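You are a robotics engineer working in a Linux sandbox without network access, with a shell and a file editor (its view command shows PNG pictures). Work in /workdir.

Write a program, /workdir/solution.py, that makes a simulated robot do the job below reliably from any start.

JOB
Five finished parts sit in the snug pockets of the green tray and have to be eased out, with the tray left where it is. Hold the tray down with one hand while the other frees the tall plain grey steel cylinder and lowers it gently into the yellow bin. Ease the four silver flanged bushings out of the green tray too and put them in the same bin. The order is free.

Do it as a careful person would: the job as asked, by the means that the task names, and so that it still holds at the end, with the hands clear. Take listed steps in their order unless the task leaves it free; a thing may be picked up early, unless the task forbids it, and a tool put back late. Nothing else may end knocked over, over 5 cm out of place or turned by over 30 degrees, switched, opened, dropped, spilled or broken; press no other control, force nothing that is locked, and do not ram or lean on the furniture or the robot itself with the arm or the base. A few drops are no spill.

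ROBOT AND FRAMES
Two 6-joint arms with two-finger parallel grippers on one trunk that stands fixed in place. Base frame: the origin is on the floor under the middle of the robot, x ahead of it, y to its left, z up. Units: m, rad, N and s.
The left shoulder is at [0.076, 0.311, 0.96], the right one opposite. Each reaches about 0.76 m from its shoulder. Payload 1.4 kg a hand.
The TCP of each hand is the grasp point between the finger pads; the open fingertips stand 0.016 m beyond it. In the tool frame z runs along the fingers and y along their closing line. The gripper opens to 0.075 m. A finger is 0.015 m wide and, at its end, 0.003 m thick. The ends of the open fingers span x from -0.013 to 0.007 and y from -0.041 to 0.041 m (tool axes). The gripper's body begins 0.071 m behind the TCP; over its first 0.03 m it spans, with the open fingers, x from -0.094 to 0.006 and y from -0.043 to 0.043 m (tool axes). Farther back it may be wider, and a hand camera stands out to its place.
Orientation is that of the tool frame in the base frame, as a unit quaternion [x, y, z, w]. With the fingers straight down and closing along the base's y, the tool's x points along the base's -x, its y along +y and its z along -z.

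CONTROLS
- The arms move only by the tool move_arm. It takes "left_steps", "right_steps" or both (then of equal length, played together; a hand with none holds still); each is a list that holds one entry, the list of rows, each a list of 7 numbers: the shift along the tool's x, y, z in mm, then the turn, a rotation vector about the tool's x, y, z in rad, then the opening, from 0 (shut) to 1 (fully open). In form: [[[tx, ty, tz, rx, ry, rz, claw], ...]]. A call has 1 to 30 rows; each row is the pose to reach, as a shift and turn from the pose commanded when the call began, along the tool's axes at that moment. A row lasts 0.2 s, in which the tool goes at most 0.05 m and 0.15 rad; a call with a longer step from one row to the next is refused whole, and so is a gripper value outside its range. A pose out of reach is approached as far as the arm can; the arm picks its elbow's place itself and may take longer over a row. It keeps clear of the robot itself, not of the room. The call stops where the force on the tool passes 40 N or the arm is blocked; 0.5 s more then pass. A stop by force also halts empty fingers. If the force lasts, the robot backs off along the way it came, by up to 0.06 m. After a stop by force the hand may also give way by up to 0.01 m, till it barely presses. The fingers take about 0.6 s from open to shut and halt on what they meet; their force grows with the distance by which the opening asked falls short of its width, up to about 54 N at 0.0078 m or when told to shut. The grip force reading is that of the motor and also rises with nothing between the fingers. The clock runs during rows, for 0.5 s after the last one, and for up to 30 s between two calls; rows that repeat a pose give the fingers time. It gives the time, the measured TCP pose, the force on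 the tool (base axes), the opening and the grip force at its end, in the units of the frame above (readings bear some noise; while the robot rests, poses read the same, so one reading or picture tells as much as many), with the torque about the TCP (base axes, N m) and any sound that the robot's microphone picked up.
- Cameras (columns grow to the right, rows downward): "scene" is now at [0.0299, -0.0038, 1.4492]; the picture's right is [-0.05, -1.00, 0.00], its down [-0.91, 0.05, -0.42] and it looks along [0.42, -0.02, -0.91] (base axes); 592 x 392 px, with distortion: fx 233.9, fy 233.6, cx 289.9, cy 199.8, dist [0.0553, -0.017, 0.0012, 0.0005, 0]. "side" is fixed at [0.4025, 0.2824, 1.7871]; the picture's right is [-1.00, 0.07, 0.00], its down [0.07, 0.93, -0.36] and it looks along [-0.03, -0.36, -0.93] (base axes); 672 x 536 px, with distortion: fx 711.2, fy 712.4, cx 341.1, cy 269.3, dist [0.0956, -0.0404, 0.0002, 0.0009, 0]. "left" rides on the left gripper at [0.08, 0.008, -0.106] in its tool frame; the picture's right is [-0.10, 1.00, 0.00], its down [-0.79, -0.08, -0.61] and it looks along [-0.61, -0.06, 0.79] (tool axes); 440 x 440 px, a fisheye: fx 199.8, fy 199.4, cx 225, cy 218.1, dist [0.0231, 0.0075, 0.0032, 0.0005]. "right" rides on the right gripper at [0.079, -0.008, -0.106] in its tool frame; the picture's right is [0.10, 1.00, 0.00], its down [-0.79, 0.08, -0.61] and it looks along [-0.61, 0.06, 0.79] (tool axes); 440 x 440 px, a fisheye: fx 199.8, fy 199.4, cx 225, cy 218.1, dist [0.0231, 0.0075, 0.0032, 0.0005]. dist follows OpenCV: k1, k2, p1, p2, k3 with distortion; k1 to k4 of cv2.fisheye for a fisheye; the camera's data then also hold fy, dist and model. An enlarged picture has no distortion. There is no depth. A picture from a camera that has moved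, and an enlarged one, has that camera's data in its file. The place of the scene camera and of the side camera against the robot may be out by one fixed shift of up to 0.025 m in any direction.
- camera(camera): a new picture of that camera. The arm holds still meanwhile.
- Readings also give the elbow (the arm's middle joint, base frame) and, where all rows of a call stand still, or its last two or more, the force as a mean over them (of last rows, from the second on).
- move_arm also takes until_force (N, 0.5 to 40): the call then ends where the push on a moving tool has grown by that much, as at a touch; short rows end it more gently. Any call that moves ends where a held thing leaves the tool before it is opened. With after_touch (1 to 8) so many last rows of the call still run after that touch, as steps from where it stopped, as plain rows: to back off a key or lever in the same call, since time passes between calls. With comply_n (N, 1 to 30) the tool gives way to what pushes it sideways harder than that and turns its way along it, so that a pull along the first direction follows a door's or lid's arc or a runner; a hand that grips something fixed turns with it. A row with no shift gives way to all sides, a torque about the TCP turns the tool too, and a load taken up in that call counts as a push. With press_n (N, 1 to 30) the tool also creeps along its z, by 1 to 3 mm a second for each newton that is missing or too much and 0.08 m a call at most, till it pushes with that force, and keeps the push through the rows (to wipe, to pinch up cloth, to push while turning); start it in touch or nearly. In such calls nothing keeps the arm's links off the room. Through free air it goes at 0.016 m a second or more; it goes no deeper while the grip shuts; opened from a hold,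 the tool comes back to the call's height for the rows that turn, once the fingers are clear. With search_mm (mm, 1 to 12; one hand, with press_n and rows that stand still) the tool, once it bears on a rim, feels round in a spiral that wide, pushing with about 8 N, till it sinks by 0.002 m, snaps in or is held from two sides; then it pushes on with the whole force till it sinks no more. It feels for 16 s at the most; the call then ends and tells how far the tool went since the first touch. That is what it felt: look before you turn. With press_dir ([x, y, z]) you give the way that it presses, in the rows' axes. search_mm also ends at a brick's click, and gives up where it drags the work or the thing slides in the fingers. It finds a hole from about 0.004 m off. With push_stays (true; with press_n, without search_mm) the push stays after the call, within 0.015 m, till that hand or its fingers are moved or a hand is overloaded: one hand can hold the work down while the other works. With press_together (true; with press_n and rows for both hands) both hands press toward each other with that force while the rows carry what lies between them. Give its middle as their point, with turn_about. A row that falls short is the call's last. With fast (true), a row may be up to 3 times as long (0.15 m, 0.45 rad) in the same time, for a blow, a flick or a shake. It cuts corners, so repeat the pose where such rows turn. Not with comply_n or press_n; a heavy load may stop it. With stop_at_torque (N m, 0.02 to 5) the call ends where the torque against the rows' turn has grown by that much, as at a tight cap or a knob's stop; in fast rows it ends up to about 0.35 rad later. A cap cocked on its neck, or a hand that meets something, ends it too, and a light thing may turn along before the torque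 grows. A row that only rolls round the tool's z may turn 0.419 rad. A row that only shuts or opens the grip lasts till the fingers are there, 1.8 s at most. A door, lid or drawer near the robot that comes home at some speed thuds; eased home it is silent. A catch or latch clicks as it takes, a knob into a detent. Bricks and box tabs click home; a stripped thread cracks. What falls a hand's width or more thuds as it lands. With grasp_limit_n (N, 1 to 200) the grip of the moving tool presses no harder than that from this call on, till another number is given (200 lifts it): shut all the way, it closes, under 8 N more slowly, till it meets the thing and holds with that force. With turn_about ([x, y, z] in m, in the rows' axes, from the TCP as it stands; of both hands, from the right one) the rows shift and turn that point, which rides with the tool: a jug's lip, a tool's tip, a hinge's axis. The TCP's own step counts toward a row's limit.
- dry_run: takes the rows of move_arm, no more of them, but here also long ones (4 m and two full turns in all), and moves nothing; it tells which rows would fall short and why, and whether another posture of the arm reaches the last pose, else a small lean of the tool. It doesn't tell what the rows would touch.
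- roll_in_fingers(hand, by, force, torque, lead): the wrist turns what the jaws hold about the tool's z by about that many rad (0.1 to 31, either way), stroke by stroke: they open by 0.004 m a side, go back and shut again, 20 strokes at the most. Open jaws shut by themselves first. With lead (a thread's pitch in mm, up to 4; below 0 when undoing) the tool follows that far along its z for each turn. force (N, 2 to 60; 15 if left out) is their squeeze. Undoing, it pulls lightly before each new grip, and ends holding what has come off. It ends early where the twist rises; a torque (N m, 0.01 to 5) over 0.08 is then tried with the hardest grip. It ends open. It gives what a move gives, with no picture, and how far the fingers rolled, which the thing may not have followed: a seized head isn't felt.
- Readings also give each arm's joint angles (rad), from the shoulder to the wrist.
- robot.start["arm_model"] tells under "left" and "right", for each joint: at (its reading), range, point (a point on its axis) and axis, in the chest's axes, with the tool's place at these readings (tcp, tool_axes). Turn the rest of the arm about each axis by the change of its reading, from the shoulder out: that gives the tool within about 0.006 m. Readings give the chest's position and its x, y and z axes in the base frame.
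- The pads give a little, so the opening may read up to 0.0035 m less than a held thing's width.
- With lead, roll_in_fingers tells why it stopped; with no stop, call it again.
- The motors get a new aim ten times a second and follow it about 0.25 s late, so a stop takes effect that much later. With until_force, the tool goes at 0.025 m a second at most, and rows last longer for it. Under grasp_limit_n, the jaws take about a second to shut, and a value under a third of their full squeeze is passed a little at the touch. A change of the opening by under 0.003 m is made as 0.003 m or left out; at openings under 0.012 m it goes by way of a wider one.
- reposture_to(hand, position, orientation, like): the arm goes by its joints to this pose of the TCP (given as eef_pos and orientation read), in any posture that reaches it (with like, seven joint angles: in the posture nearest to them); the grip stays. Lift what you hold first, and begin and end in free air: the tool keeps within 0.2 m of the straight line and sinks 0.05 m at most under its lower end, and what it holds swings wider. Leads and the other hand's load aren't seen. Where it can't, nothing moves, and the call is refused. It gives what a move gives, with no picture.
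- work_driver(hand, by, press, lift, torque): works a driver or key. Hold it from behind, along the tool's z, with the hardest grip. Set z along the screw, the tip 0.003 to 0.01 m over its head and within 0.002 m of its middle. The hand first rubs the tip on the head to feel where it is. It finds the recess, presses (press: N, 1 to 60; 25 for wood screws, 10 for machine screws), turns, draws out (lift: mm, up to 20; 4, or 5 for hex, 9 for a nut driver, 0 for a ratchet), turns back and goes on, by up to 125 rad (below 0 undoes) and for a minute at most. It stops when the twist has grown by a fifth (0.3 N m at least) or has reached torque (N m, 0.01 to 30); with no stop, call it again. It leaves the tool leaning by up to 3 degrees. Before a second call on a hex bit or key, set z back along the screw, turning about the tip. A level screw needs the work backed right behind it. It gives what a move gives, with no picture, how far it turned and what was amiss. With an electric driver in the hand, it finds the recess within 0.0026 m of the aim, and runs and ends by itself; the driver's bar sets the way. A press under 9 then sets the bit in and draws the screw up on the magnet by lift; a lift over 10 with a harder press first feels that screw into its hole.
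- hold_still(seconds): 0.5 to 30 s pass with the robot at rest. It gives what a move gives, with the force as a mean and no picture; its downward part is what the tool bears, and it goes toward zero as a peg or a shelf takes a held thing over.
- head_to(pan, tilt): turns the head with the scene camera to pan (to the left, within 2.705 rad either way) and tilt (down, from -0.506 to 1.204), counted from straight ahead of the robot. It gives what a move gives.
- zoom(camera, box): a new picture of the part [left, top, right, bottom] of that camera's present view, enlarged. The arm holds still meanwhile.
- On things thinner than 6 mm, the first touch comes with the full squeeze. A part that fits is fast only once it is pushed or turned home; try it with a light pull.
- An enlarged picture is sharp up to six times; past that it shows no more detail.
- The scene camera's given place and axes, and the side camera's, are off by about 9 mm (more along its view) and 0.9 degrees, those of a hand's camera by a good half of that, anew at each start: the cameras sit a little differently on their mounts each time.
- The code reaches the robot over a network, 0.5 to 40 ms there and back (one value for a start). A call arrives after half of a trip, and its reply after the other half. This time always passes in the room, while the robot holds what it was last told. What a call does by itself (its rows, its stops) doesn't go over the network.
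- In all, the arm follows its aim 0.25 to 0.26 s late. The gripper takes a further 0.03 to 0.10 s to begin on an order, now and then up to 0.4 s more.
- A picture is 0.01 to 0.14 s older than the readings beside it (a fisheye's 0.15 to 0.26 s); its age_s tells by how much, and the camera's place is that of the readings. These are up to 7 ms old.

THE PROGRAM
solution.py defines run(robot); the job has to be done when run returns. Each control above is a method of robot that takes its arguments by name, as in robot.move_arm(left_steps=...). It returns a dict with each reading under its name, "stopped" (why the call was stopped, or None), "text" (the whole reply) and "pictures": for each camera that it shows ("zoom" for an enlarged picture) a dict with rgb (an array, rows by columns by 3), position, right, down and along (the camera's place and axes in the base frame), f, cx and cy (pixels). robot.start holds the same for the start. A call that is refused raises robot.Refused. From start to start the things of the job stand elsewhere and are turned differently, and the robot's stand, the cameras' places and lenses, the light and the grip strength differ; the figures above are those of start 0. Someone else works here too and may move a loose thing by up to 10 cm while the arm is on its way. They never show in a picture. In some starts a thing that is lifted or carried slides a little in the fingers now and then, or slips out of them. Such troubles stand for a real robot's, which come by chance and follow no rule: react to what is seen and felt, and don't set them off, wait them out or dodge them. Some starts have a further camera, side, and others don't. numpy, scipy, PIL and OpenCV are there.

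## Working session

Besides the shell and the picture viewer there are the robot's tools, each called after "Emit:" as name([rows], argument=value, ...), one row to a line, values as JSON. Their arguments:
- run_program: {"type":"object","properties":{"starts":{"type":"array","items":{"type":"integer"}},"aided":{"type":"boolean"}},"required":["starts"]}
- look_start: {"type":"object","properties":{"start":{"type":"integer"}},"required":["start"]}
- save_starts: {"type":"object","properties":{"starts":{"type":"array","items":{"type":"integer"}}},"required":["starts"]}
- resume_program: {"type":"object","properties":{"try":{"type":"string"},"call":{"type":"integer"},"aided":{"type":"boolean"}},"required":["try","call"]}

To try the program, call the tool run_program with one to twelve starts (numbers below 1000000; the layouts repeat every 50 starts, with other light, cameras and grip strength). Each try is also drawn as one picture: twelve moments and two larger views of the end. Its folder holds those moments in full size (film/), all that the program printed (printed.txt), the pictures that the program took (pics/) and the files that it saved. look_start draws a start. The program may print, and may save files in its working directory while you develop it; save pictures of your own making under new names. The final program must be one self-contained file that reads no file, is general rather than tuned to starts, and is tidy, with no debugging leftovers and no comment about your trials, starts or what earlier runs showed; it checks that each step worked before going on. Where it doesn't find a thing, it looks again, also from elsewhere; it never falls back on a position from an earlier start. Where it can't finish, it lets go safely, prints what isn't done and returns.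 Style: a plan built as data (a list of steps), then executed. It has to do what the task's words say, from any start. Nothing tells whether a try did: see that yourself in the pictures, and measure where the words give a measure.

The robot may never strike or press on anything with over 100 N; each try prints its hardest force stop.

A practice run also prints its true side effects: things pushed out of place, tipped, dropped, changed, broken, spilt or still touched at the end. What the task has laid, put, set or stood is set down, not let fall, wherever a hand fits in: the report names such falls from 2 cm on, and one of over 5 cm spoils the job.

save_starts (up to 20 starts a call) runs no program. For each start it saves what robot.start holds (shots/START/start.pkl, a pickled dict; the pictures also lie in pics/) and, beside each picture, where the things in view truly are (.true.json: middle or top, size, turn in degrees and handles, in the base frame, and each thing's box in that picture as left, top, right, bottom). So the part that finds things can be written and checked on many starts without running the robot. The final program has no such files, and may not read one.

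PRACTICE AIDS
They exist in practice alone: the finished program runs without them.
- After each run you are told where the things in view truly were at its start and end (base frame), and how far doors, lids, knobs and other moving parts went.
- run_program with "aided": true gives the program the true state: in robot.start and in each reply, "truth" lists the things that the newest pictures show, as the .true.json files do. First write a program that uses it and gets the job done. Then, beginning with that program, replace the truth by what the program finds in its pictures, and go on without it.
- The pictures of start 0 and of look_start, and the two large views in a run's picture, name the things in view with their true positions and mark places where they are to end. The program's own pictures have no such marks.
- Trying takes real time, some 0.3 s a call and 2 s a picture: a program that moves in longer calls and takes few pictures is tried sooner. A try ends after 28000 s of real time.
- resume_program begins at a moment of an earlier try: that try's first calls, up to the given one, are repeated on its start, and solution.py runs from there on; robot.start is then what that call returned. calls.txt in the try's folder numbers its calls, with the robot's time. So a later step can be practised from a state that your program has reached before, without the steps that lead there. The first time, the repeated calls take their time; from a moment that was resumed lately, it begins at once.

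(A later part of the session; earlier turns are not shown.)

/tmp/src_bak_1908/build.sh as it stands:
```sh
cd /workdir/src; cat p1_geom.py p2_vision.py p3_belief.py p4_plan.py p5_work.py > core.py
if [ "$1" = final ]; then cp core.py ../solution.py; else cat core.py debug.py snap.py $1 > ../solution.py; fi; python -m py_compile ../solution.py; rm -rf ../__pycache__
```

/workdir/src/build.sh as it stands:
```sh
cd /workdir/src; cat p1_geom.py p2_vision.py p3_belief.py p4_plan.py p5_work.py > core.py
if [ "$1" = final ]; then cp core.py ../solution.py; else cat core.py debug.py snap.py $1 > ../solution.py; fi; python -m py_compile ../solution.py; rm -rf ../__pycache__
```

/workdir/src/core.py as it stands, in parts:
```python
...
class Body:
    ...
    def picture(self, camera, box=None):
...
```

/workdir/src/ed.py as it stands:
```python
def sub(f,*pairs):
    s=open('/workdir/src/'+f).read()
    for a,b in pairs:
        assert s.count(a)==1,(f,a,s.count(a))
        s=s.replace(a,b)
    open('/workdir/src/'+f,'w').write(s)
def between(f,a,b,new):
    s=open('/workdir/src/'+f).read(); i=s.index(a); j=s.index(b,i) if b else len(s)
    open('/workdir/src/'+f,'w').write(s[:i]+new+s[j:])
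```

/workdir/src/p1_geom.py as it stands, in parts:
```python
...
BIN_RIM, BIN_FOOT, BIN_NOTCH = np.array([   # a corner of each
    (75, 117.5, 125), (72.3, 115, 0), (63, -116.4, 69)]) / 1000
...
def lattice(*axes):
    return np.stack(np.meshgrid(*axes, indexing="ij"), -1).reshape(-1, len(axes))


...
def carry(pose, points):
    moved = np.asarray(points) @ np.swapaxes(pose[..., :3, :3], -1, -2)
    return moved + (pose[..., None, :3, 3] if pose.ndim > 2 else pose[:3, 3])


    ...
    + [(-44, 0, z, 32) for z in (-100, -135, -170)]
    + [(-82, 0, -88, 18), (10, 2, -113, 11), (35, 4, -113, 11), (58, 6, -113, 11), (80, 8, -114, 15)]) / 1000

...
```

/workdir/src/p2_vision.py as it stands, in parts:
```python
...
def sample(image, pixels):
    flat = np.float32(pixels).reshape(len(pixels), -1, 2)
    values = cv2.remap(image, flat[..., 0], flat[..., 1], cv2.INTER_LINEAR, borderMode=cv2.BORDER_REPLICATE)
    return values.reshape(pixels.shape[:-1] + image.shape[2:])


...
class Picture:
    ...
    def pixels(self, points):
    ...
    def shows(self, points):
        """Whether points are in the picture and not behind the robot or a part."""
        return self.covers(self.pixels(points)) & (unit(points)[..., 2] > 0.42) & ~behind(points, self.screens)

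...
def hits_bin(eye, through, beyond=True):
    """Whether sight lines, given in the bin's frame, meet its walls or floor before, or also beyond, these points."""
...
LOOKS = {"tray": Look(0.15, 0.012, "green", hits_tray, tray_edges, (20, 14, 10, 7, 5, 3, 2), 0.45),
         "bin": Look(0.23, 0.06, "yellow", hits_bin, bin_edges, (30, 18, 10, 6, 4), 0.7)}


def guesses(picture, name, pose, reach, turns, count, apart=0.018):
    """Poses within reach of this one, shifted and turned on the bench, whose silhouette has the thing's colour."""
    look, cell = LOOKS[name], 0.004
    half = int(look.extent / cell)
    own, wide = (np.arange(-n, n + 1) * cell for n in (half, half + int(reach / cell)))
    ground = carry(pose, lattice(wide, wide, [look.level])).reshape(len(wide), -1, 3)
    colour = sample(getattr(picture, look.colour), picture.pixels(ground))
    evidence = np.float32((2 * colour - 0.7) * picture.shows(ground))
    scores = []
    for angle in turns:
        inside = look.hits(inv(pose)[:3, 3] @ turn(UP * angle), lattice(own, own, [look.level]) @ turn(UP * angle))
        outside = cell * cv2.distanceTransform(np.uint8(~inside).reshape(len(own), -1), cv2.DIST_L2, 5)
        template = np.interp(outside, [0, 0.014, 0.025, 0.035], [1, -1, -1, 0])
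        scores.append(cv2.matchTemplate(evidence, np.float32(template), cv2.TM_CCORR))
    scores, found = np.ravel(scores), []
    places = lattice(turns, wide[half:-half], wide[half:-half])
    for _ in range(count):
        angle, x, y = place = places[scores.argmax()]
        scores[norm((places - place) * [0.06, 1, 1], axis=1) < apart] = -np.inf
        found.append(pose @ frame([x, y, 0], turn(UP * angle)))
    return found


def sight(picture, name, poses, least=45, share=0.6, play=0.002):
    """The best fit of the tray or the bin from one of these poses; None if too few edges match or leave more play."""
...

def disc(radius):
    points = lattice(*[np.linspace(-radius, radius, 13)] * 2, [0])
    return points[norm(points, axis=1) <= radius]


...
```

```bash
cd /workdir/src; sed -n 331,570p p5_work.py
```

```text
                picture = self.close_up(picture, square(point, 0.07))
                views.append((picture, self.belief.camera(picture)))
                self.park(hand)
        return views

    def search_views(self, last):
        """Views of ever more of the bench round a spot, each with the places in it where a part could lie."""
        for tile in sorted(lattice(*[[-0.18, 0, 0.18]] * 2, [0]), key=norm):
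            picture = self.close_up(self.overview, square(last + tile, 0.14))
            yield (picture, self.belief.camera(picture)), places_round(last + tile, 0.1)
            if not tile.any():
                for spot in [last, *carry(self.belief.thing("bin"), vec(0, [-0.055, 0.055], 0.025))]:
                    yield from ((view, places_round(spot, 0.055)) for view in self.hand_views(spot))

    def locate(self, part):
        """Searches for a part from where it last was, and checks each hunch with the hands' cameras."""
        def vacant(middles):
            return np.min([distance(solid, middles) for solid in others], axis=0) > 0.005

        self.clear_hands()
        self.watch()
        last = carry(self.belief.thing("bench"), vec(*self.planner.place(part)[0][:2], 0.025))
        others = [solid for other in self.parts if other is not part and not other.missing
                  for solid in self.planner.envelopes(other)]
        for view, middles in self.search_views(last):
            hunches = [hunch for hunch in part_hunches(view, part.kind, middles[vacant(middles)], 8)
                       if hunch.score > LIKELY and vacant(hunch.middle)]
            if not hunches:
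                continue
            spot, to_bin = max(hunches, key=lambda hunch: hunch.score).middle, inv(self.belief.thing("bin"))
            views = [(picture, camera) for picture, camera in self.hand_views(spot)
                     if walled_off((to_bin @ camera)[:3, 3], carry(to_bin, spot)) < 0.35]
            best = agreed_hunch([view, *views], part.kind, spot)
            if best.score > AGREED[part.kind] and -0.019 < best.middle[2] - last[2] < 0.055 and vacant(best.middle):
                self.planner.lay(part, best.middle, best.axis)
                return
        part.searches += 1
        raise Setback(f"the {part.kind.name} is not to be seen")


# ------------------------------------------------------------------ the steps of the job

class Worker(Surveyor):
    def goal(self, stance, height=0.0):
        return raised(self.belief.thing(stance.thing) @ stance.pose, height)

    def shortfall(self, stance, height=0.0):
        """Where the hand is, counted from its goal."""
        return (self.tool(stance.hand) - self.goal(stance, height))[:3, 3]

    def come_down(self, stance, heights):
        """Brings a hand over its stance and lowers it by stages, correcting by sight at each."""
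        hand, landmarks = stance.hand, ["bin"] if stance.thing == "bin" else ["tray", "bin"]
        self.attempted = stance
        self.travel(hand, self.belief.joints(hand, self.goal(stance, stance.rise)))
        self.watch()
        if not any(self.look(hand, name) for name in landmarks):
            raise Setback(f"the {hand} hand does not see the {' or the '.join(landmarks)}")
        self.slide(hand, self.goal(stance, stance.rise), STEADY)
        self.arms[hand].stance = stance
        self.belief.doubt("tray", np.array([0.0007, 0.0007, 0.005]) * (stance.thing == "tray"))
        for height in heights:
            self.slide(hand, self.goal(stance, height), STEADY)
            if self.shortfall(stance, height)[2] > HELD_UP:
                raise Setback(f"the {hand} hand has met something on its way down")
            any(self.look(hand, name) for name in landmarks)
            if norm(self.shortfall(stance)[:2]) > 0.002:
                self.slide(hand, self.goal(stance, height), GENTLE)

    def hold_tray(self, stance):
        hand = stance.hand
        self.rise(hand)
        self.set_fingers(hand, 0.0)
        self.come_down(stance, [0.02])
        self.slide(hand, self.goal(stance), GENTLE)
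        self.bear(hand, -PRESS)
        if abs(self.shortfall(stance)[2]) > 0.007:
            self.rise(hand)
            raise Setback(f"the {hand} hand does not bear on the tray")

    def pick(self, part, stance):
        hand, arm, form = stance.hand, self.arms[stance.hand], stance.form
        self.rise(hand)
        self.set_fingers(hand, stance.opening)
        self.come_down(stance, [form.height - form.tips + 0.008])
        self.slide(hand, self.goal(stance), GENTLE)
        if norm(self.shortfall(stance)) > 0.0015:
            self.slide(hand, self.goal(stance), GENTLE)
        if norm(self.shortfall(stance)) < 0.008:
            self.set_fingers(hand, 0.0, rows=3)
        if abs(arm.gap - form.width) > 0.005:
            part.lost = not part.seated
            self.set_fingers(hand, stance.opening, rows=3)
            raise Setback(f"the {hand} hand missed the {part.kind.name}")
        self.planner.transfer(part, hand)
        arm.part, arm.grip, arm.load, part.seated = part, stance, part.kind.weight, False
        self.rise(hand)

    def touch_down(self, stance):
        """Lowers the part in hand till it is felt to rest; gives how far above its spot that is."""
        hand, lags = stance.hand, []
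        self.arms[hand].stance = stance
        for height in [0.014, *np.arange(0.004, -0.022, -0.004)]:
            self.slide(hand, self.goal(stance, height), EASING)
            lags.append(self.shortfall(stance, height)[2])
            if lags[-1] > min(max(min(lags), 0) + 0.0035, HELD_UP):
                return height + lags[-1]
        raise Setback(f"the {hand} hand feels nothing under the part")

    def release(self, stance):
        """Lets go of a part that rests, and rises."""
        hand, arm, form = stance.hand, self.arms[stance.hand], stance.form
        self.bear(hand, 0.0)
        part, arm.part = arm.part, None
        self.planner.transfer(part, stance.thing)
        aside = (inv(self.belief.thing(stance.thing)) @ self.tool(hand) - stance.pose)[:3, 3] * [1, 1, 0]
        part.middle = stance.spot + aside + UP * form.height / 2
        part.axis = unit(part.axis * ([1, 1, 0] if form.lying else UP))
        self.set_fingers(hand, form.opening, rows=3)
        self.rise(hand)

    def take_next(self):
        """Picks up the handiest part; from the tray, while the other hand holds that down."""
        def urgency(part):
            from_bin = norm(self.planner.place(part)[0] - self.belief.thing("bin")[:3, 3])
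            return part.seated, part.kind is BUSHING, from_bin

        self.watch()
        for margin, part in itertools.product(MARGINS, sorted(self.planner.waiting(), key=urgency)):
            if route := self.planner.route(part, margin):
                break
        else:
            for part in self.parts:
                part.lost = not part.seated and part.on != "bin"
            raise Setback("no hand can take a part on toward the bin")
        hold, grip, _ = route
        helper = self.arms[OTHER[grip.hand]]
        if not hold:
            self.park(OTHER[grip.hand])
        elif not (helper.load < 0 and helper.stance.pose is hold.pose):
            self.park(grip.hand)
            self.hold_tray(hold)
        self.pick(part, grip)

    def set_down(self, hand):
        """Puts the part in a hand into the bin, or on the bench if it cannot get there in this grip."""
        part, grip = self.arms[hand].part, self.arms[hand].grip
        self.watch()
        for margin in MARGINS:
            if goal := self.planner.destinations(part, grip.form, margin).get(grasp(grip)):
                break
        else:
            goal = cheapest(self.planner.bench_stances(part, grip.form), grasp).get(grasp(grip), grip)
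        if goal.thing == "bench" or self.planner.crowded(goal):
            self.park(OTHER[hand])
        self.come_down(goal, [0.08, 0.028] if goal.thing == "bin" else [0.028])
        slack = grip.form.height - grip.form.tips + 0.005   # by which a part can slide down in the fingers
        if self.touch_down(goal) > slack:
            raise Setback(f"the {part.kind.name} does not get down to its spot")
        self.release(goal)

    def deliver(self, count):
        """Works on till so many parts are in the bin; one that stays missing is left till last."""
        self.survey()
        for _ in range(8):
            for part in self.parts:
                if part.on in SIDE:
                    self.set_down(part.on)
                if part.lost and not (part.missing and self.planner.waiting()):
                    self.locate(part)
            if sum(part.on == "bin" for part in self.parts) >= count:
                return
            self.take_next()
        raise Setback("the part gets no nearer to the bin")

    def recover(self, failures):
        """Renews the hold on the tray and lifts the other hand; every third failure calls for a new survey."""
        if self.attempted and self.surveyed and not self.belief.moved:
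            self.planner.shunned.append(self.attempted)
        self.attempted = None
        self.surveyed &= failures % 3 > 0
        for hand, arm in sorted(self.arms.items(), key=lambda item: item[1].load):
            if arm.load < 0:
                self.bear(hand, arm.load)
            else:
                self.rise(hand)

    def give_up(self):
        """Puts back what is held and takes the hands clear."""
        for hand, arm in self.arms.items():
            if arm.part:
                with contextlib.suppress(Setback):
                    self.rise(hand)
                    self.travel(hand, self.planner.descent(arm.grip)[0], wary=False)
                    self.touch_down(arm.grip)
                    self.release(arm.grip)
        for hand in SIDE:
            with contextlib.suppress(Setback):
                self.park(hand)


Step = namedtuple("Step", "title action arguments")
ATTEMPTS = 8


def make_plan():
    return [Step("fold the arms back", Worker.fold_back, ()),
            Step("find the tray, the bin and the parts", Worker.survey, ()),
            *[Step(f"put part {n} of 5 into the bin", Worker.deliver, (n,)) for n in range(1, 6)],
            Step("take the hands clear", Worker.clear_hands, ())]


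def carry_out(worker, step):
    """Tries a step till it works; tells whether it did."""
    for failures in range(ATTEMPTS):
        try:
            if failures:
                worker.recover(failures)
            step.action(worker, *step.arguments)
            return True
        except Setback as setback:
            print(f"{step.title}: {setback}")
    return False


def run(robot):
    worker, plan = Worker(robot), make_plan()
    for number, step in enumerate(plan):
        if not carry_out(worker, step):
            worker.give_up()
            print("Not done:", "; ".join(step.title for step in plan[number:]))
            for part in worker.parts:
                if part.on != "bin":
                    print(f"A {part.kind.name} is not in the bin.")
            return
    print("All five parts are in the bin.")
```

```bash
cd /workdir/src; cat p4_plan.py
```

```text
# ------------------------------------------------------------------ choosing poses and ways

class Setback(Exception):
    """A step did not work out."""


# A tool pose for work at a spot, both in the frame of a thing. The hand comes down from rise above
# it, with its fingers that far open; margin is the least by which it clears things and its own limits.
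Stance = namedtuple("Stance", "hand thing form rise opening load spot pose tilt cost margin", defaults=[0.0])
TILTS = np.radians([-20, -10, 0, 10, 20, 30, 40, 48, 55])
PRESS = 6.0               # N with which the tray is held down
MARGINS = (0.0, -0.002)   # the margin that a stance should have, and the one that will do at a pinch
RELAY_COST, NO_ROOM = 5.0, 12.0
BIN_SPOTS = lattice(np.arange(-2, 3) * 0.0205, np.linspace(-0.084, 0.076, 11), [FLOOR])
PLATFORM = block(frame(), (-0.2, -0.47, 0.82), (0.16, 0.47, 0.885), margin=0.008)
LEVER = np.array([0.5, 0.5, 0.35, 0.24, 0.17, 0.08])   # m that the hand goes for a radian of each joint


def cheapest(stances, key):
    best = {}
    for stance in stances:
        if key(stance) not in best or stance.cost < best[key(stance)].cost:
            best[key(stance)] = stance
    return best


def fields(stances, *names):
    return [np.array([getattr(stance, name) for stance in stances]) for name in names]


def grasp(stance):
    return stance.hand, stance.tilt


def spot_of(stance):
    return tuple(stance.spot)


def crowding(apart, form, neighbour):
    """Cost of two parts resting so far apart; only the flanges of bushings may overlap."""
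    overlap = form.radius + neighbour.radius + 0.005 - apart
    cost = 300 * overlap.clip(0) + 0.5 * np.exp(overlap.clip(max=0) / 0.006)
    return np.where(overlap > 0.0085 * (form is neighbour is UPRIGHT[BUSHING]), NO_ROOM, cost)


@functools.cache
def packings(count):
    """The sets of spots on which so many bushings fit into the bin, and the crowding of each set."""
    pairs = crowding(cdist(BIN_SPOTS, BIN_SPOTS), UPRIGHT[BUSHING], UPRIGHT[BUSHING])
    sets, costs = np.zeros((1, 0), int), np.zeros(1)
    for _ in range(count):
        costs = costs[:, None] + pairs[sets].sum(1)
        row, more = np.nonzero((costs < NO_ROOM) & (np.arange(len(pairs)) > sets.max(1, initial=-1)[:, None]))
        sets, costs = np.c_[sets[row], more], costs[row, more]
    return sets, costs


def grip_pose(form, heading, tilt, sideways=0.0):
    """The tool's pose in the frame under a part."""
    axes = turn(vec(np.cos(heading) * sideways, np.sin(heading) * sideways, 0)) @ attitude(heading, tilt)
    return frame(vec(0, 0, form.tips + 0.009 * np.cos(tilt) + 0.008 * np.sin(tilt)) - axes @ PINCH, axes)


def stretch(a, b):
    return np.linspace(a, b, 2 + int(norm((b - a) * LEVER) / 0.01))


def explore(ends, targets, free):
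    """Some free trail of joint angles between two ends, by growing a tree from each toward the targets; or None."""
    def grow(tree, target):
        trail = tree[norm(([known[-1] for known in tree] - target) * LEVER, axis=1).argmin()]
        line = stretch(trail[-1], target)
        while len(line) > 1 and not (clear := free(stretch(line[0], line[-1]))).all():
            line = line[:max(1, min(clear.argmin(), len(line)) - 1)]
        tree.append(trail + [line[-1]])
        return np.array_equal(line[-1], target)

    trees = [[[end]] for end in ends]
    for target, (first, second) in itertools.product([ends[0], *targets], (trees, trees[::-1])):
        grow(first, target)
        if grow(second, first[-1][-1]):
            return trees[0][-1] + trees[1][-1][-2::-1]
    return None


def shortest(nodes, lengths, free):
    """The corners of the shortest free way from the first node to the second."""
    @functools.cache
    def passable(a, b):
        return free(stretch(nodes[a], nodes[b])).all()

    while (onward := dijkstra(lengths, indices=1, return_predecessors=True)[1])[0] >= 0:
        trail = [0]
        while trail[-1] != 1:
            trail.append(onward[trail[-1]])
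        blocked = [(a, b) for a, b in itertools.pairwise(trail) if not passable(a, b)]
        if not blocked:
            return nodes[trail[1:]]
        for a, b in blocked:
            lengths[a, b] = lengths[b, a] = 0
    raise Setback("every way is blocked")


class Planner:
    """Finds stances and ways that the arms reach without touching anything."""

    def __init__(self, belief, arms, parts):
        self.belief, self.arms, self.parts = belief, arms, parts
        self.fences, self.shunned, self.dice = [PLATFORM], [], np.random.default_rng(0)
        self.bench_spots = np.zeros((0, 3))

    def waiting(self):
        return [part for part in self.parts if part.on != "bin" and not part.missing]

    def support(self, name):
        return self.belief.tool(name, self.arms[name].joints) if name in SIDE else self.belief.thing(name)

    def place(self, part):
        """A part's middle and axis in the room."""
        return carry(self.support(part.on), part.middle), self.support(part.on)[:3, :3] @ part.axis

    def transfer(self, part, on):
        middle, axis = self.place(part)
        part.on, part.middle, part.axis = on, carry(inv(self.support(on)), middle), axis @ self.support(on)[:3, :3]

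    def lay(self, part, middle, axis):
        """Notes where in the room a part has been found."""
        part.on, part.middle, part.axis = "bench", carry(inv(self.support("bench")), middle), axis
        part.lost, part.searches = False, 0
        for name, half in (("tray", TRAY / 2 + 0.01), ("bin", BIN / 2)):
            if (np.abs(carry(inv(self.support(name)), middle)) < half)[:2].all():
                self.transfer(part, name)

    def envelopes(self, part, margin=0.0):
        """Upright cylinders round the drums of a part."""
        middle, axis = self.place(part)
        level, upright = norm(axis[:2]), abs(axis[2])
        for radius, low, high in part.kind.drums:
            length = (high - low) / 2
            half = UP * (length * upright + radius * level)
            yield block(frame(middle + axis * (low + length)), -half, half, margin + 0.003,
                        min(radius + length * level, math.hypot(radius, length)))

    def fence_off_background(self):
        """Keeps the arms out of the unsurveyed room behind the tray."""
        tray = self.belief.thing("tray")
        away = -np.sign(carry(inv(tray), np.zeros(3))[1])
        toward_bin = np.sign((inv(tray) @ self.belief.thing("bin"))[0, 3])
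        background = block(tray, (-0.6 * toward_bin, 0.17 * away, 0), (0.03 * toward_bin, 0.6 * away, 1))
        self.fences = [PLATFORM, background]

    def solids(self, without=None, margin=0.0, walls=True):
        tray, box = self.belief.thing("tray"), self.belief.thing("bin")
        out = [block(self.belief.thing("bench"), (-2, -2, -1), (2, 2, 0))] + self.fences
        x, y, z = TRAY * [0.5, 0.5, 1]
        if walls:
            lines = PITCH * np.arange(-2, 3)
            out += [block(tray, (at - WALL / 2, -y, 0), (at + WALL / 2, y, z), margin) for at in lines]
            out += [block(tray, (-x, at - WALL / 2, 0), (x, at + WALL / 2, z), margin) for at in lines[1:-1]]
        out += [block(box, low, high) for low, high in BIN_WALLS]
        resting = [part for part in self.parts if part is not without and part.on not in SIDE and not part.missing]
        return out + [solid for part in resting for solid in self.envelopes(part, margin)]

    def room(self, hand, q, gap, solids, laden=False, other=False):
        """Clearance of each row of joint angles from each solid and, last, from the other arm."""
        centres, radii = self.belief.balls(hand, q, gap)
        radii = radii + 0.006 * (radii > 0.011)
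        part = self.arms[hand].part
        if laden and part:
            form = UPRIGHT[part.kind]
            centres = np.concatenate([centres, carry(self.belief.tool(hand, np.atleast_2d(q)), [part.middle])], 1)
            radii = np.r_[radii, math.hypot(form.radius, form.height / 2)]
        gaps = [(distance(solid, centres) - radii).min(1) for solid in solids]
        if other:
            partner = self.arms[OTHER[hand]]
            gaps.append(self.apart(centres, radii, *self.belief.balls(OTHER[hand], partner.joints, partner.gap)))
        return np.array(gaps).T

    @staticmethod
    def apart(centres, radii, other_centres, other_radii):
        between = cdist(centres.reshape(-1, 3), other_centres.reshape(-1, 3)) - np.tile(other_radii, len(other_centres))
        return (between.min(1).reshape(centres.shape[:2]) - radii).min(1) - 0.006

    def descent(self, stance):
        """Joint angles from above a stance down to it."""
        pose = self.belief.thing(stance.thing) @ stance.pose
        return np.array([self.belief.joints(stance.hand, raised(pose, height))
                         for height in np.linspace(stance.rise, 0, 2 + int(stance.rise / 0.06))])

    def rank(self, batch, solids):
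        """The stances of a batch (a Stance of arrays) that the hand can come down to, best first."""
        q = self.descent(batch)
        play = np.minimum(q - JOINT_LOW, JOINT_HIGH - q).min(0)
        costs = batch.cost + np.exp(-play.clip(0) / 0.15).sum(1) + 0.3 * q[-1, :, 4] ** 2 + 0.1 * q[-1, :, 5] ** 2
        margins = (play * [0.1, 0.1, 0.04, 0.1, 0.1, 0.1]).min(1)
        keep = np.flatnonzero(margins > MARGINS[-1])
        room = np.full((len(keep), 1), np.inf)
        for level in q[::-1]:
            room = np.minimum(room, self.room(batch.hand, level[keep], batch.opening, solids))
            clear = room.min(1) > MARGINS[-1]
            keep, room = keep[clear], room[clear]
        lead = batch.load * compliance(batch.hand, q[-1, keep])[1]
        costs = costs[keep] + np.exp(-room / 0.006).sum(1) + 8 * (lead / MOST_LEAD) ** 6
        margins = np.min([margins[keep], room.min(1), (MOST_LEAD - lead) / 2], axis=0)
        poses = batch.pose[keep]
        if batch.thing != "bin":
            to_bin = inv(self.belief.thing("bin")) @ self.belief.thing(batch.thing)
            for height in (0.025, batch.rise):
                eyes = (to_bin @ raised(poses, height) @ self.arms[batch.hand].mount)[:, :3, 3]
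                costs += hits_bin(eyes, carry(to_bin, batch.spot[keep]), beyond=False)
        for failed in self.shunned:
            if (failed.hand, failed.thing) == (batch.hand, batch.thing):
                costs += 3 * (norm((poses - failed.pose)[:, :3] * [1, 1, 1, 15], axis=(1, 2)) < 0.5)
        return [Stance(*batch[:6], batch.spot[keep[i]], poses[i], batch.tilt[keep[i]], costs[i], margins[i])
                for i in np.argsort(costs)]

    def bearing(self, hand, thing, spots):
        """Heading from the arm's base to each spot, in the thing's frame."""
        away = spots - carry(inv(self.belief.thing(thing)), arm_base(hand))
        return np.arctan2(away[..., 1], away[..., 0])

    def grips(self, hand, part, form, thing, feet):
        """Stances in which a hand grips a part that rests on one of these frames of the tray or the bench."""
        if form.lying:
            index, heading, tilt, sideways = lattice(range(len(feet)), [0, np.pi], TILTS, np.linspace(-0.6, 0.6, 7)).T
        else:
            index, heading, tilt, sideways = lattice(range(len(feet)), np.radians(range(-110, 111, 10)), TILTS, [0]).T
        feet = feet[index.astype(int)]
        spots = feet[:, :3, 3]
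        heading = heading + (0 if form.lying else self.bearing(hand, thing, spots))
        poses = feet @ grip_pose(form, heading, tilt, sideways)
        costs = 1.5 * np.arccos(-poses[:, 2, 2].clip(-1, 1)) ** 2 + 5 * poses[:, 2, 1] ** 2
        opening = FULL_OPENING if thing == "bench" else form.opening + 0.008 * (not part.seated)
        batch = Stance(hand, thing, form, 0.065, opening, part.kind.weight, spots, poses, tilt, costs)
        return self.rank(batch, self.solids(part))

    def bin_crowding(self, form):
        return sum((crowding(norm((BIN_SPOTS - part.middle)[:, :2], axis=1), form, part.footing()[0])
                    for part in self.parts if part.on == "bin"), np.zeros(len(BIN_SPOTS)))

    def free_tops(self):
        """The tops of the parts that stand in the bin with nothing on them and room for a bushing under its rim."""
        tops = [part.middle + UP * UPRIGHT[part.kind].height / 2 for part in self.parts
                if part.on == "bin" and not part.footing()[0].lying]
        return [top for top in tops if top[2] + UPRIGHT[BUSHING].height < BIN[2]
                and not any(other[2] > top[2] and norm((other - top)[:2]) < 0.025 for other in tops)]

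    def bin_stances(self, hand, kind, form):
        """Stances over the free spots of the bin's floor and over its parts, some of them leaning sideways."""
        spots = np.vstack([BIN_SPOTS[self.bin_crowding(form) < NO_ROOM], *self.free_tops() * (kind is BUSHING)])
        spots = spots[(np.abs(spots) + form.radius + 0.007 < BIN / 2)[:, :2].all(1)]
        leans = [0] if form is UPRIGHT[CYLINDER] else [-0.36, -0.18, 0, 0.18, 0.36]
        index, heading, tilt, sideways = lattice(range(len(spots)), np.radians(range(0, 360, 15)), TILTS, leans).T
        spots = spots[index.astype(int)]
        poses = frame(spots + vec(0, 0, 0.02 * np.abs(sideways))) @ grip_pose(form, heading, tilt, sideways)
        batch = Stance(hand, "bin", form, BIN[2] + 0.02, form.opening, kind.weight, spots, poses, tilt, 0)
        return self.rank(batch, self.solids())

    def touchdowns(self, stances, tilt):
        """The best of these stances, shifted so that a part gripped at this tilt settles on the spot when let go."""
        form = stances[0].form
        spots, poses, costs = fields(stances, "spot", "pose", "cost")
        feet = poses @ inv(grip_pose(form, 0, tilt))
        up = feet[:, :3, 2]
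        lean = np.arcsin(np.abs(feet[:, 2, 0])) if form.lying else np.arccos(up[:, 2].clip(-1, 1))
        foot = spots + form.radius * (unit(up * [1, 1, 0]) * (1 - np.cos(lean))[:, None] + vec(0, 0, np.sin(lean)))
        head = carry(self.belief.thing("bin"), foot + 0.7 * form.height * up)
        solids = self.solids()
        fits = (lean < form.lean) & (np.min([distance(solid, head) for solid in solids], axis=0) > 0.52 * form.width)
        extra = np.where(spots[:, 2] > FLOOR, 30, 6) * (lean / form.lean) ** 2
        best = np.flatnonzero(fits)[np.argsort((costs + extra)[fits])[:150]]
        poses = frame(foot - feet[:, :3, 3]) @ poses
        batch = stances[0]._replace(spot=spots[best], pose=poses[best], tilt=tilt + 0 * best, cost=extra[best])
        return self.rank(batch, solids)

    def awkwardness(self, hand, part, tilts):
        """How ill these tilts suit the grips that a hand has on a part."""
        form, foot = part.footing()
        options = {grip.tilt for grip in self.grips(hand, part, form, part.on, foot[None]) if grip.margin > 0}
        return (12 * (tilts[:, None] - list(options)) ** 2).min(1, initial=RELAY_COST + 2)

    def packing_costs(self, form, waiting):
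        """For each spot of the bin, how crowded it is and how much a part there hinders those that wait."""
        later, box = UPRIGHT[BUSHING], self.belief.thing("bin")
        columns = [block(box, spot, spot + UP * form.height, 0.005, form.width / 2) for spot in BIN_SPOTS]
        costs = np.full((len(BIN_SPOTS),) * 2, NO_ROOM)
        for hand in SIDE:
            stances = [s for s in self.bin_stances(hand, BUSHING, later) if s.margin > 0.002]
            if stances and waiting:
                spots, poses, tilts, own = fields(stances, "spot", "pose", "tilt", "cost")
                room = self.room(hand, self.belief.joints(hand, box @ poses), later.opening, columns)
                awkwardness = np.mean([self.awkwardness(hand, part, tilts) for part in waiting], 0)
                own = own + 12 * poses[:, 2, 1] ** 2 + awkwardness
                np.minimum.at(costs, cdist(spots, BIN_SPOTS).argmin(1), own[:, None] + NO_ROOM * (room < 0))
        costs += self.bin_crowding(later)[:, None] + crowding(cdist(BIN_SPOTS, BIN_SPOTS), form, later)
        sets, among = packings(len(waiting))
        totals = np.array([(column[sets].sum(1) + among).min() for column in costs.clip(max=NO_ROOM).T])
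        return dict(zip(map(tuple, BIN_SPOTS), totals - totals.min() + self.bin_crowding(form)))

    def bin_goals(self, part, form):
        """Stances in the bin for each hand and tilt of grip."""
        def packed(stances):
            return [s._replace(cost=s.cost + packing.get(spot_of(s), NO_ROOM * s.spot[2] / 0.03)) for s in stances]

        packing = self.packing_costs(form, [other for other in self.waiting() if other is not part])
        goals = []
        for hand in SIDE:
            stances = packed(self.bin_stances(hand, part.kind, form))
            goals += [goal for tilt in TILTS if stances for goal in packed(self.touchdowns(stances, tilt))]
        return goals

    def bench_stances(self, part, form):
        """Stances of both hands over the free spots of the bench and the crossings of the tray's walls."""
        def clear(spots, solids):
            gaps = [distance(solid, carry(bench, spots)) for solid in solids]
            return spots[np.min(gaps, axis=0, initial=1) + np.zeros(len(spots)) > form.radius + 0.018]

        bench, tray, box = map(self.belief.thing, ("bench", "tray", "bin"))
        spots = clear(self.bench_spots, [block(tray, -TRAY / 2, TRAY / 2), block(box, -BIN / 2, BIN / 2)])
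        if not form.lying:
            spots = np.vstack([spots, carry(inv(bench) @ tray, lattice([-PITCH, 0, PITCH], [0], TRAY[2:]))])
        neighbours = [other for other in self.waiting() if other is not part]
        spots = clear(spots, [solid for other in neighbours for solid in self.envelopes(other)])
        turns = turn(vec(0, 0, np.radians(range(0, 180 if form.lying else 1, 30))))
        feet = frame(spots[:, None], turns).reshape(-1, 4, 4)
        return [stance for hand in SIDE for stance in self.grips(hand, part, form, "bench", feet)]

    def destinations(self, part, form, margin):
        """For each hand and tilt of grip, where to take the part: to the bin, or first to the bench."""
        in_bin, on_bench = self.bin_goals(part, form), self.bench_stances(part, form)
        sure = cheapest([s for s in in_bin if s.margin > margin + 0.003], grasp)
        onward = cheapest([s._replace(cost=s.cost + sure[grasp(s)].cost) for s in on_bench
                           if s.margin > margin + 0.005 and grasp(s) in sure], spot_of)
        relays = [s._replace(cost=s.cost + onward[spot_of(s)].cost + RELAY_COST + 3 * (s.spot[2] > FLOOR))
                  for s in on_bench if spot_of(s) in onward]
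        return cheapest([s for s in in_bin + relays if s.margin > margin], grasp)

    def holds(self, hand, margin):
        """Stances in which the shut fingers stand in an empty pocket or, at arm's length, lie on its near wall."""
        taken = [part.middle[:2] for part in self.parts if part.on == "tray"]
        spots = POCKETS[cdist(POCKETS[:, :2], taken).min(1) > 0.04]
        tilts, rolls = np.radians([0, 15, 25, 35, 45, 52, 58, 65]), np.radians([-90, -50, 0, 50, 90])
        index, heading, tilt, roll = lattice(range(len(spots)), np.radians(range(-180, 180, 10)), tilts, rolls).T
        spots, costs = spots[index.astype(int)], 1.5 * tilt ** 2 + 2 * (np.abs(heading) > 1.3)
        heading = heading + self.bearing(hand, "tray", spots)
        axes, ahead = attitude(heading, tilt, roll), vec(np.cos(heading), np.sin(heading), 0)
        on_floor = spots + 0.006 * ahead * np.tan(tilt)[:, None]
        on_wall = spots - 0.018 * ahead / np.abs(ahead).max(1, keepdims=True) + UP * (TRAY[2] - FLOOR - 0.004)
        holds = []
        for tips, extra, walls in ((on_floor, 0, True), (on_wall, np.where(tilt > 0.85, 3, np.inf), False)):
            poses = frame(tips - axes @ FINGERTIP, axes)
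            batch = Stance(hand, "tray", None, 0.06, 0.0, PRESS, spots, poses, tilt, costs + extra)
            holds += [hold for hold in self.rank(batch, self.solids(margin=0.005, walls=walls))
                      if hold.margin > margin and hold.cost < np.inf]
        if holds and self.arms[hand].load < 0:
            holds.append(self.arms[hand].stance._replace(cost=min(hold.cost for hold in holds) - 1.5))
        return holds

    def hold_beside(self, grip, holds):
        """The best of these holds that leaves room for the gripping hand, or None."""
        hand = OTHER[grip.hand]
        q = self.belief.joints(hand, self.belief.thing("tray") @ np.array([hold.pose for hold in holds]))
        gripping = self.belief.balls(grip.hand, self.descent(grip), 0.06)
        room = self.apart(*self.belief.balls(hand, q, 0.0), *gripping) - 0.012
        costs = np.where(room > 0, [hold.cost for hold in holds] + 2 * np.exp(-np.abs(room) / 0.012), np.inf)
        return holds[costs.argmin()]._replace(cost=costs.min()) if np.isfinite(costs.min()) else None

    def route(self, part, margin):
        """The best hold on the tray (None for a part on the bench), grip and destination; None if there is no way."""
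        form, foot = part.footing()
        goals = self.destinations(part, form, margin)
        options = []
        for hand in SIDE:
            grips = [grip for grip in self.grips(hand, part, form, part.on, foot[None])
                     if grip.margin > margin and grasp(grip) in goals]
            grips.sort(key=lambda grip: grip.cost + goals[grasp(grip)].cost)
            holds = self.holds(OTHER[hand], margin) if grips and part.on == "tray" else []
            least = min((hold.cost for hold in holds), default=0)
            for grip in grips:
                goal = goals[grasp(grip)]
                if any(option[0] < grip.cost + goal.cost + least for option in options):
                    break
                hold = self.hold_beside(grip, holds) if holds else None
                if hold or part.on != "tray":
                    options.append((grip.cost + goal.cost + (hold.cost if hold else 0), hold, grip, goal))
        return min(options, key=lambda option: option[0])[1:] if options else None

    def crowded(self, stance):
        """Whether the other arm, as it stands, is in the way of a stance."""
        return self.room(stance.hand, self.descent(stance), stance.opening, [], laden=True, other=True).min() < 0.02

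    def viewpoints(self, hand, point, close=False):
        """Joint angles from which the hand's camera overlooks a point, best first; close ones see past the bin."""
        heights, reaches = ([0.12, 0.17, 0.22], [0, 0.07, 0.13]) if close else ([0.2, 0.25, 0.3], [0])
        heading, tilt, height, reach = lattice(np.radians([0, -35, 35]), np.radians([-15, 0, 15, 30, 45]),
                                               heights, reaches).T
        axes = attitude(heading + self.bearing(hand, "bench", point), tilt)
        spots = np.tile(point * [1, 1, 0], (len(tilt), 1))
        poses = frame(spots, axes) @ frame(vec(-reach, 0, -height / np.cos(tilt)))
        costs = tilt + 5 * height + 2 * reach
        if close:
            to_bin = inv(self.belief.thing("bin")) @ self.belief.thing("bench")
            eyes = (to_bin @ poses @ self.arms[hand].mount)[:, :3, 3]
            costs += [8 * walled_off(eye, carry(to_bin, spots[0])) for eye in eyes]
        solids = [solid if solid is PLATFORM else solid._replace(margin=0.03) for solid in self.solids()]
        batch = Stance(hand, "bench", None, 0.0, FULL_OPENING, 0.0, spots, poses, tilt, costs)
        return [self.descent(s)[0] for s in self.rank(batch, solids) if s.margin > 0 and not self.crowded(s)]

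    def low_near_bin(self, hand, q):
        """Whether the arm would be where the bin could stand if someone shifted it."""
        zone = block(self.belief.thing("bin"), BIN * [-0.5, -0.5, 0], BIN * [0.5, 0.5, 0.98], rounding=0.11)
        return self.room(hand, q, self.arms[hand].gap, [zone], laden=True)[:, 0] < 0

    def way(self, hand, goal):
        """Corners of a short way through free air to these joint angles."""
        def free(q):
            needed = np.minimum(margin, (end_room - 0.003 + 0.12 * cdist(q * LEVER, ends * LEVER)[..., None]).min(1))
            return (self.room(hand, q, arm.gap, solids, laden=True, other=True) > needed).all(1)

        arm, solids, dice = self.arms[hand], self.solids(), self.dice
        ends = np.array([arm.joints, goal])
        end_room = self.room(hand, ends, arm.gap, solids, laden=True, other=True)
        near = dice.choice(ends, 500)
        outward = vec(np.cos(near[:, 0]), np.sin(near[:, 0]), 0)
        shifts = dice.random((500, 1)) * (dice.normal(0.1 * UP, 0.08, (500, 3)) - 0.15 * outward)
        twists = dice.random((500, 1)) ** 2 * dice.normal(0, 0.5, (500, 6))
        targets = angles(hand, frame(shifts) @ chain(hand, near)[0]) + twists
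        for margin in (0.03, 0.02, 0.008):
            if trail := explore(ends, targets.clip(JOINT_LOW, JOINT_HIGH), free):
                along = np.vstack([stretch(a, b) for a, b in itertools.pairwise(trail)])
                above = angles(hand, raised(chain(hand, ends)[0][:, None], np.array([0.04, 0.08, 0.12])))
                beside = dice.choice(along, 40) + dice.normal(0, 0.15, (40, 6))
                q = np.vstack([along[::8], beside, targets[:30], *above])
                nodes = np.vstack([ends, *trail[1:-1], q[in_range(q) & free(q)]])
                low = self.low_near_bin(hand, nodes)
                lengths = cdist(nodes * LEVER, nodes * LEVER) * (1 + 2 * (low | low[:, None])) + 0.04
                return shortest(nodes, lengths, free)
        raise Setback(f"the {hand} arm finds no free way")
```

```bash
cd /workdir/src; cat > e.py <<'EOF'
from ed import *
sub('p1_geom.py',("(10, 2, -113, 11), (35, 4, -113, 11), (58, 6, -113, 11), (80, 8, -114, 15)]","(10, 2, -113, 11), (35, 4, -113, 11), (60, 6, -113, 11), (87, 9, -114, 16)]"))
sub('p2_vision.py',('''def disc(radius):''','''def low_end_evidence(picture, pose):
    """How much more speaks for the bin's low wall being where about this pose has it than at the other end."""
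    def support(start):
        fit = sight(picture, "bin", [start, *guesses(picture, "bin", start, 0.03, SLIGHT_TURNS, 1)], 0, 0, np.inf)
        eye, seen = inv(fit.pose)[:3, 3], carry(fit.pose, probes)
        wanted = 1.0 * hits_bin(eye, probes) - hits_bin(carry(ABOUT_TURN, eye), carry(ABOUT_TURN, probes))
        colours = (2 * sample(picture.yellow, picture.pixels(seen)) - 1) * picture.shows(seen)
        return fit.matched + 0.25 * wanted @ colours

    probes = lattice(np.linspace(-0.055, 0.055, 12), BIN_NOTCH[1] * np.array([1, -1]), np.linspace(0.08, 0.115, 8))
    return support(pose) - support(pose @ ABOUT_TURN)


def disc(radius):'''),
('''

def guesses(picture''','''
SLIGHT_TURNS = np.radians([-5, 0, 5])
ABOUT_TURN = np.diag([-1.0, -1.0, 1.0, 1.0])


def guesses(picture'''),
('''(30, 18, 10, 6, 4), 0.7)}

SLIGHT''','''(30, 18, 10, 6, 4), 0.7)}
SLIGHT'''))
EOF
python e.py; rm e.py; grep -n "SLIGHT_TURNS" -B4 -A4 p2_vision.py | head -30; bash build.sh; cat ../dev/v.py | head -60; grep -n "seen" p6*.py p*dbg* 2>/dev/null | head; ls
```

```text
258-
259-Look = namedtuple("Look", "extent level colour hits edges spans blur")
260-LOOKS = {"tray": Look(0.15, 0.012, "green", hits_tray, tray_edges, (20, 14, 10, 7, 5, 3, 2), 0.45),
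261-         "bin": Look(0.23, 0.06, "yellow", hits_bin, bin_edges, (30, 18, 10, 6, 4), 0.7)}
262:SLIGHT_TURNS = np.radians([-5, 0, 5])
263-ABOUT_TURN = np.diag([-1.0, -1.0, 1.0, 1.0])
264-
265-
266-def guesses(picture, name, pose, reach, turns, count, apart=0.018):
--
297-
298-def low_end_evidence(picture, pose):
299-    """How much more speaks for the bin's low wall being where about this pose has it than at the other end."""
300-    def support(start):
301:        fit = sight(picture, "bin", [start, *guesses(picture, "bin", start, 0.03, SLIGHT_TURNS, 1)], 0, 0, np.inf)
302-        eye, seen = inv(fit.pose)[:3, 3], carry(fit.pose, probes)
303-        wanted = 1.0 * hits_bin(eye, probes) - hits_bin(carry(ABOUT_TURN, eye), carry(ABOUT_TURN, probes))
304-        colours = (2 * sample(picture.yellow, picture.pixels(seen)) - 1) * picture.shows(seen)
305-        return fit.matched + 0.25 * wanted @ colours
# usage: v.py RUN filter-expression [cols] : overlays of observe() calls
from common import *
import sys,time
exec(open('../src/core.py').read())
np.set_printoptions(precision=1,suppress=True,linewidth=200)
def draw(pic,name,CT,S=1):
    im=cv2.resize(pic.data['rgb'],None,fx=S,fy=S,interpolation=cv2.INTER_CUBIC)
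    e=LOOKS[name].edges(pic,CT,3)[0]; u=pic.pixels(carry(CT,e.points)); m=((u-e.targets)*e.normals).sum(1); v=pic.shows(carry(CT,e.points))
    for a,w,mm,vv in zip(u.clip(-999,9999),e.weights,m,v): cv2.circle(im,tuple(int(x) for x in ((a+.5)*S-.5)*16),18,(0,0,255) if not vv else (0,255,255) if w>.3 and abs(mm)<.9 else (255,0,0),-1,cv2.LINE_AA,4)
    return im
def runlog(run):
    d=glob.glob(f'/workdir/runs/{run}')[0]
    return pickle.load(open(d+'/log.pkl','rb'))[1],pickle.load(open(d+'/seen.pkl','rb'))
def pic_of(calls,n,screens=None):
    c,_,k,r=calls[n-1]; p=Picture(k['camera'],list(r['pictures'].values())[0])
    if screens is not None: p.screens=np.c_[screens[0],screens[1]] if isinstance(screens,tuple) else screens
    return p
if __name__=='__main__':
    calls,seen=runlog(sys.argv[1]); ims=[]
    for e in seen:
        p=pic_of(calls,e['call'],e['screens'])
        if eval(sys.argv[2],dict(e,cam=p.camera)):
            try: im=draw(p,e['name'],e['after'])
            except Exception: im=p.data['rgb']
            ims.append(label(im,f"{e['call']} {p.camera} {e['ok']}"))
    save('a',grid(ims[:12],int(sys.argv[3]) if len(sys.argv)>3 else 4))
def draw_part(pic,cam,kind,m,a,im=None,col=(255,0,255)):
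    im=pic.data['rgb'].copy() if im is None else im
    px,w=part_template(pic,kind,carry(inv(cam),np.array([m])),np.array([a])@cam[:3,:3])
    for u,ww in zip(px[0].clip(-999,9999),w[0]):
        if abs(ww[:2]).sum()>0: cv2.circle(im,tuple(int(x) for x in u*16),10,col,-1,cv2.LINE_AA,4)
    return im
build.sh
core.py
debug.py
drops.py
ed.py
exp.py
p1_geom.py
p2_vision.py
p3_belief.py
p4_plan.py
p5_work.py
snap.py
topple.py
```

```bash
cd /workdir/src; cat debug.py | head -80; cat build.sh; ls ../runs | tail -30; ls ../runs/0[345]*/seen.pkl | wc -l
```

```text
# ---- DEBUG
import pickle, time, traceback, copy
np.set_printoptions(precision=1, suppress=True, linewidth=220)
LOG, CALLS, SEEN = [], [], []
def D(*a): LOG.append(f"{len(CALLS):3d} " + " ".join(str(x) for x in a))
def wrap(cls, name):
    def deco(f):
        old = getattr(cls, name); setattr(cls, name, lambda self, *a, **k: f(old, self, *a, **k))
    return deco
@wrap(Body, "call")
def _(old, s, control, **k):
    r = old(s, control, **k); CALLS.append((control, "", k, r))
    if r.get("stopped") or any("reach" in x for x in r) or "sound" in r["text"] or "heard" in r["text"]: D("!!", r["text"][:1500] if r.get("stopped") else [(a, b) for a, b in r.items() if not a.startswith(("left_", "right_", "text", "pict", "chest", "head", "truth"))])
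    if "truth" in r and control in ("camera", "zoom"):
        now = {}
        for t in r["truth"]:
            if t["name"] in ("steel blank", "flanged bushing", "parts bin") or t["name"] == "pocket tray" and t["size"][1] > .1:
                key = (t["name"][:3], tuple(t["centre"]), t.get("yaw") if t["name"][0] == "p" else None, t.get("tilt"))
                if key not in s.__dict__.setdefault("_t", set()): s._t.add(key); D("   TRUTH", key)
    return r
@wrap(Body, "slide")
def _(old, s, hand, pose, pace, **k):
    old(s, hand, pose, pace, **k); r = CALLS[-1][3]
    D("  slide", hand, "z %.1f" % ((pose[2, 3] - s.belief.thing("bench")[2, 3]) * 1000), "err", (s.tool(hand)[:3, 3] - pose[:3, 3]) * 1000, "defl", ((angles(hand, s.arms[hand].aim) - s.arms[hand].joints) * 1000).round(), "F", r[hand + "_contact_force"], "gap", s.arms[hand].gap)
@wrap(Body, "travel")
def _(old, s, hand, q, **k):
    old(s, hand, q, **k); D(" travel", hand, "t", CALLS[-1][3]["t"], "err", (s.tool(hand)[:3, 3] - s.belief.tool(hand, q)[:3, 3]) * 1000, "gap", s.arms[hand].gap)
@wrap(Belief, "learn")
def _(old, s, picture, name, sighting, **k):
    c0 = inv(s.thing(name)) @ s.camera(picture); t0 = s.thing(name); ok = old(s, picture, name, sighting, **k); c1 = inv(s.thing(name)) @ s.camera(picture)
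    m = inv(picture.mount) if picture.mount is not None else np.eye(4)
    D("   learn", picture.camera, name, ok, sighting.matched, "%.2f" % sighting.share, "news", ((inv(sighting.pose) @ m)[:3, 3] - (c0 @ m)[:3, 3]) * 1000, "left", ((inv(sighting.pose) @ m)[:3, 3] - (c1 @ m)[:3, 3]) * 1000, "thing", (s.thing(name)[:3, 3] - t0[:3, 3]) * 1000)
    return ok
@wrap(Body, "observe")
def _(old, s, picture, name, *a, **k):
    e = s.expected(picture, name); ok = old(s, picture, name, *a, **k)
    if not ok: D("   NOT SEEN", picture.camera, name)
    SEEN.append(dict(call=picture.n, name=name, ok=ok, before=e, after=s.expected(picture, name), screens=picture.screens, world=s.belief.camera(picture), mount=picture.mount, bench=s.belief.thing("bench"),
                     parts=[(p.kind.name, p.on, *s.planner.place(p)) for p in s.parts]))
    return ok
@wrap(Body, "picture")
def _(old, s, *a, **k):
    p = old(s, *a, **k); p.n = len(CALLS); return p
@wrap(Planner, "route")
def _(old, s, part, *a):
    t0 = time.process_time(); out = old(s, part, *a)
    D("ROUTE", part.kind.name, part.on, *[f"| {x.hand} {x.thing} {x.spot * 1000} tilt {np.degrees(x.tilt):.0f} side {np.degrees(x.pose[2, 1]):.0f} cost {x.cost:.1f}" for x in out or [] if x], "%.1fs" % (time.process_time() - t0))
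    return out
@wrap(Worker, "release")
def _(old, s, x):
    p = s.arms[x.hand].part; old(s, x)
    D("PUT", p.kind.name, f"{x.hand} {x.thing} {x.spot * 1000} tilt {np.degrees(x.tilt):.0f} lean {np.degrees(np.arccos(min(1, (x.pose @ inv(grip_pose(x.form, 0, x.tilt)))[2, 2]))):.0f} cost {x.cost:.1f} margin {x.margin * 1000:.1f} believed", p.middle * 1000)
@wrap(Worker, "touch_down")
def _(old, s, x):
    h = old(s, x); D("  TOUCH %.1f" % (h * 1000)); return h
LOC = []
_refine = refine_part
def refine_part(views, *a):
    out = _refine(views, *a); D("   refine", len(views), "%.2f" % out[0], out[1] * 1000, (out[2] * 100).round())
    if not LOC or LOC[-1]["views"][-1][0] != views[-1][0].n:
        s = WORKER[0]; LOC.append(dict(views=[(p.n, c, p.screens) for p, c in views], kind=a[0].name, tray=s.belief.thing("tray"), bin=s.belief.thing("bin"), parts=[(p.kind.name, p.on, *s.planner.place(p), p.lost) for p in s.parts]))
    return out
WORKER = []
@wrap(Body, "__init__")
def _(old, s, r): old(s, r); WORKER.append(s)
@wrap(Planner, "lay")
def _(old, s, p, m, a): old(s, p, m, a); D("FOUND", p.kind.name, p.on, m * 1000, p.middle * 1000, "tilt %.0f" % np.degrees(np.arccos(a[2])), "tray", s.belief.thing("tray")[:3, 3] * 1000)
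_init = Setback.__init__
def _i(s, *a): D("SETBACK", *a); _init(s, *a)
Setback.__init__ = _i
_run = run
def run(robot):
    try: _run(robot)
    except Exception: D(traceback.format_exc()); print(traceback.format_exc()[-200:])
    open("dbg.txt", "w").write("\n".join(LOG) + "\n"); pickle.dump((robot.start, CALLS), open("log.pkl", "wb")); pickle.dump(SEEN, open("seen.pkl", "wb")); pickle.dump(LOC, open("loc.pkl", "wb")); pickle.dump(SNAPS, open("snaps.pkl", "wb"))
cd /workdir/src; cat p1_geom.py p2_vision.py p3_belief.py p4_plan.py p5_work.py > core.py
if [ "$1" = final ]; then cp core.py ../solution.py; else cat core.py debug.py snap.py $1 > ../solution.py; fi; python -m py_compile ../solution.py; rm -rf ../__pycache__
042_start365
042_start366
042_start367
042_start368
042_start369
042_start370
042_start371
042_start372
042_start373
042_start374
043_start364
044_start364
045_start364
046_start375
046_start376
046_start377
046_start378
046_start379
046_start380
046_start381
046_start382
046_start383
046_start385
046_start386
046_start414
047_start414
048_start378
049_start414
050_start378
050_start414
110
```

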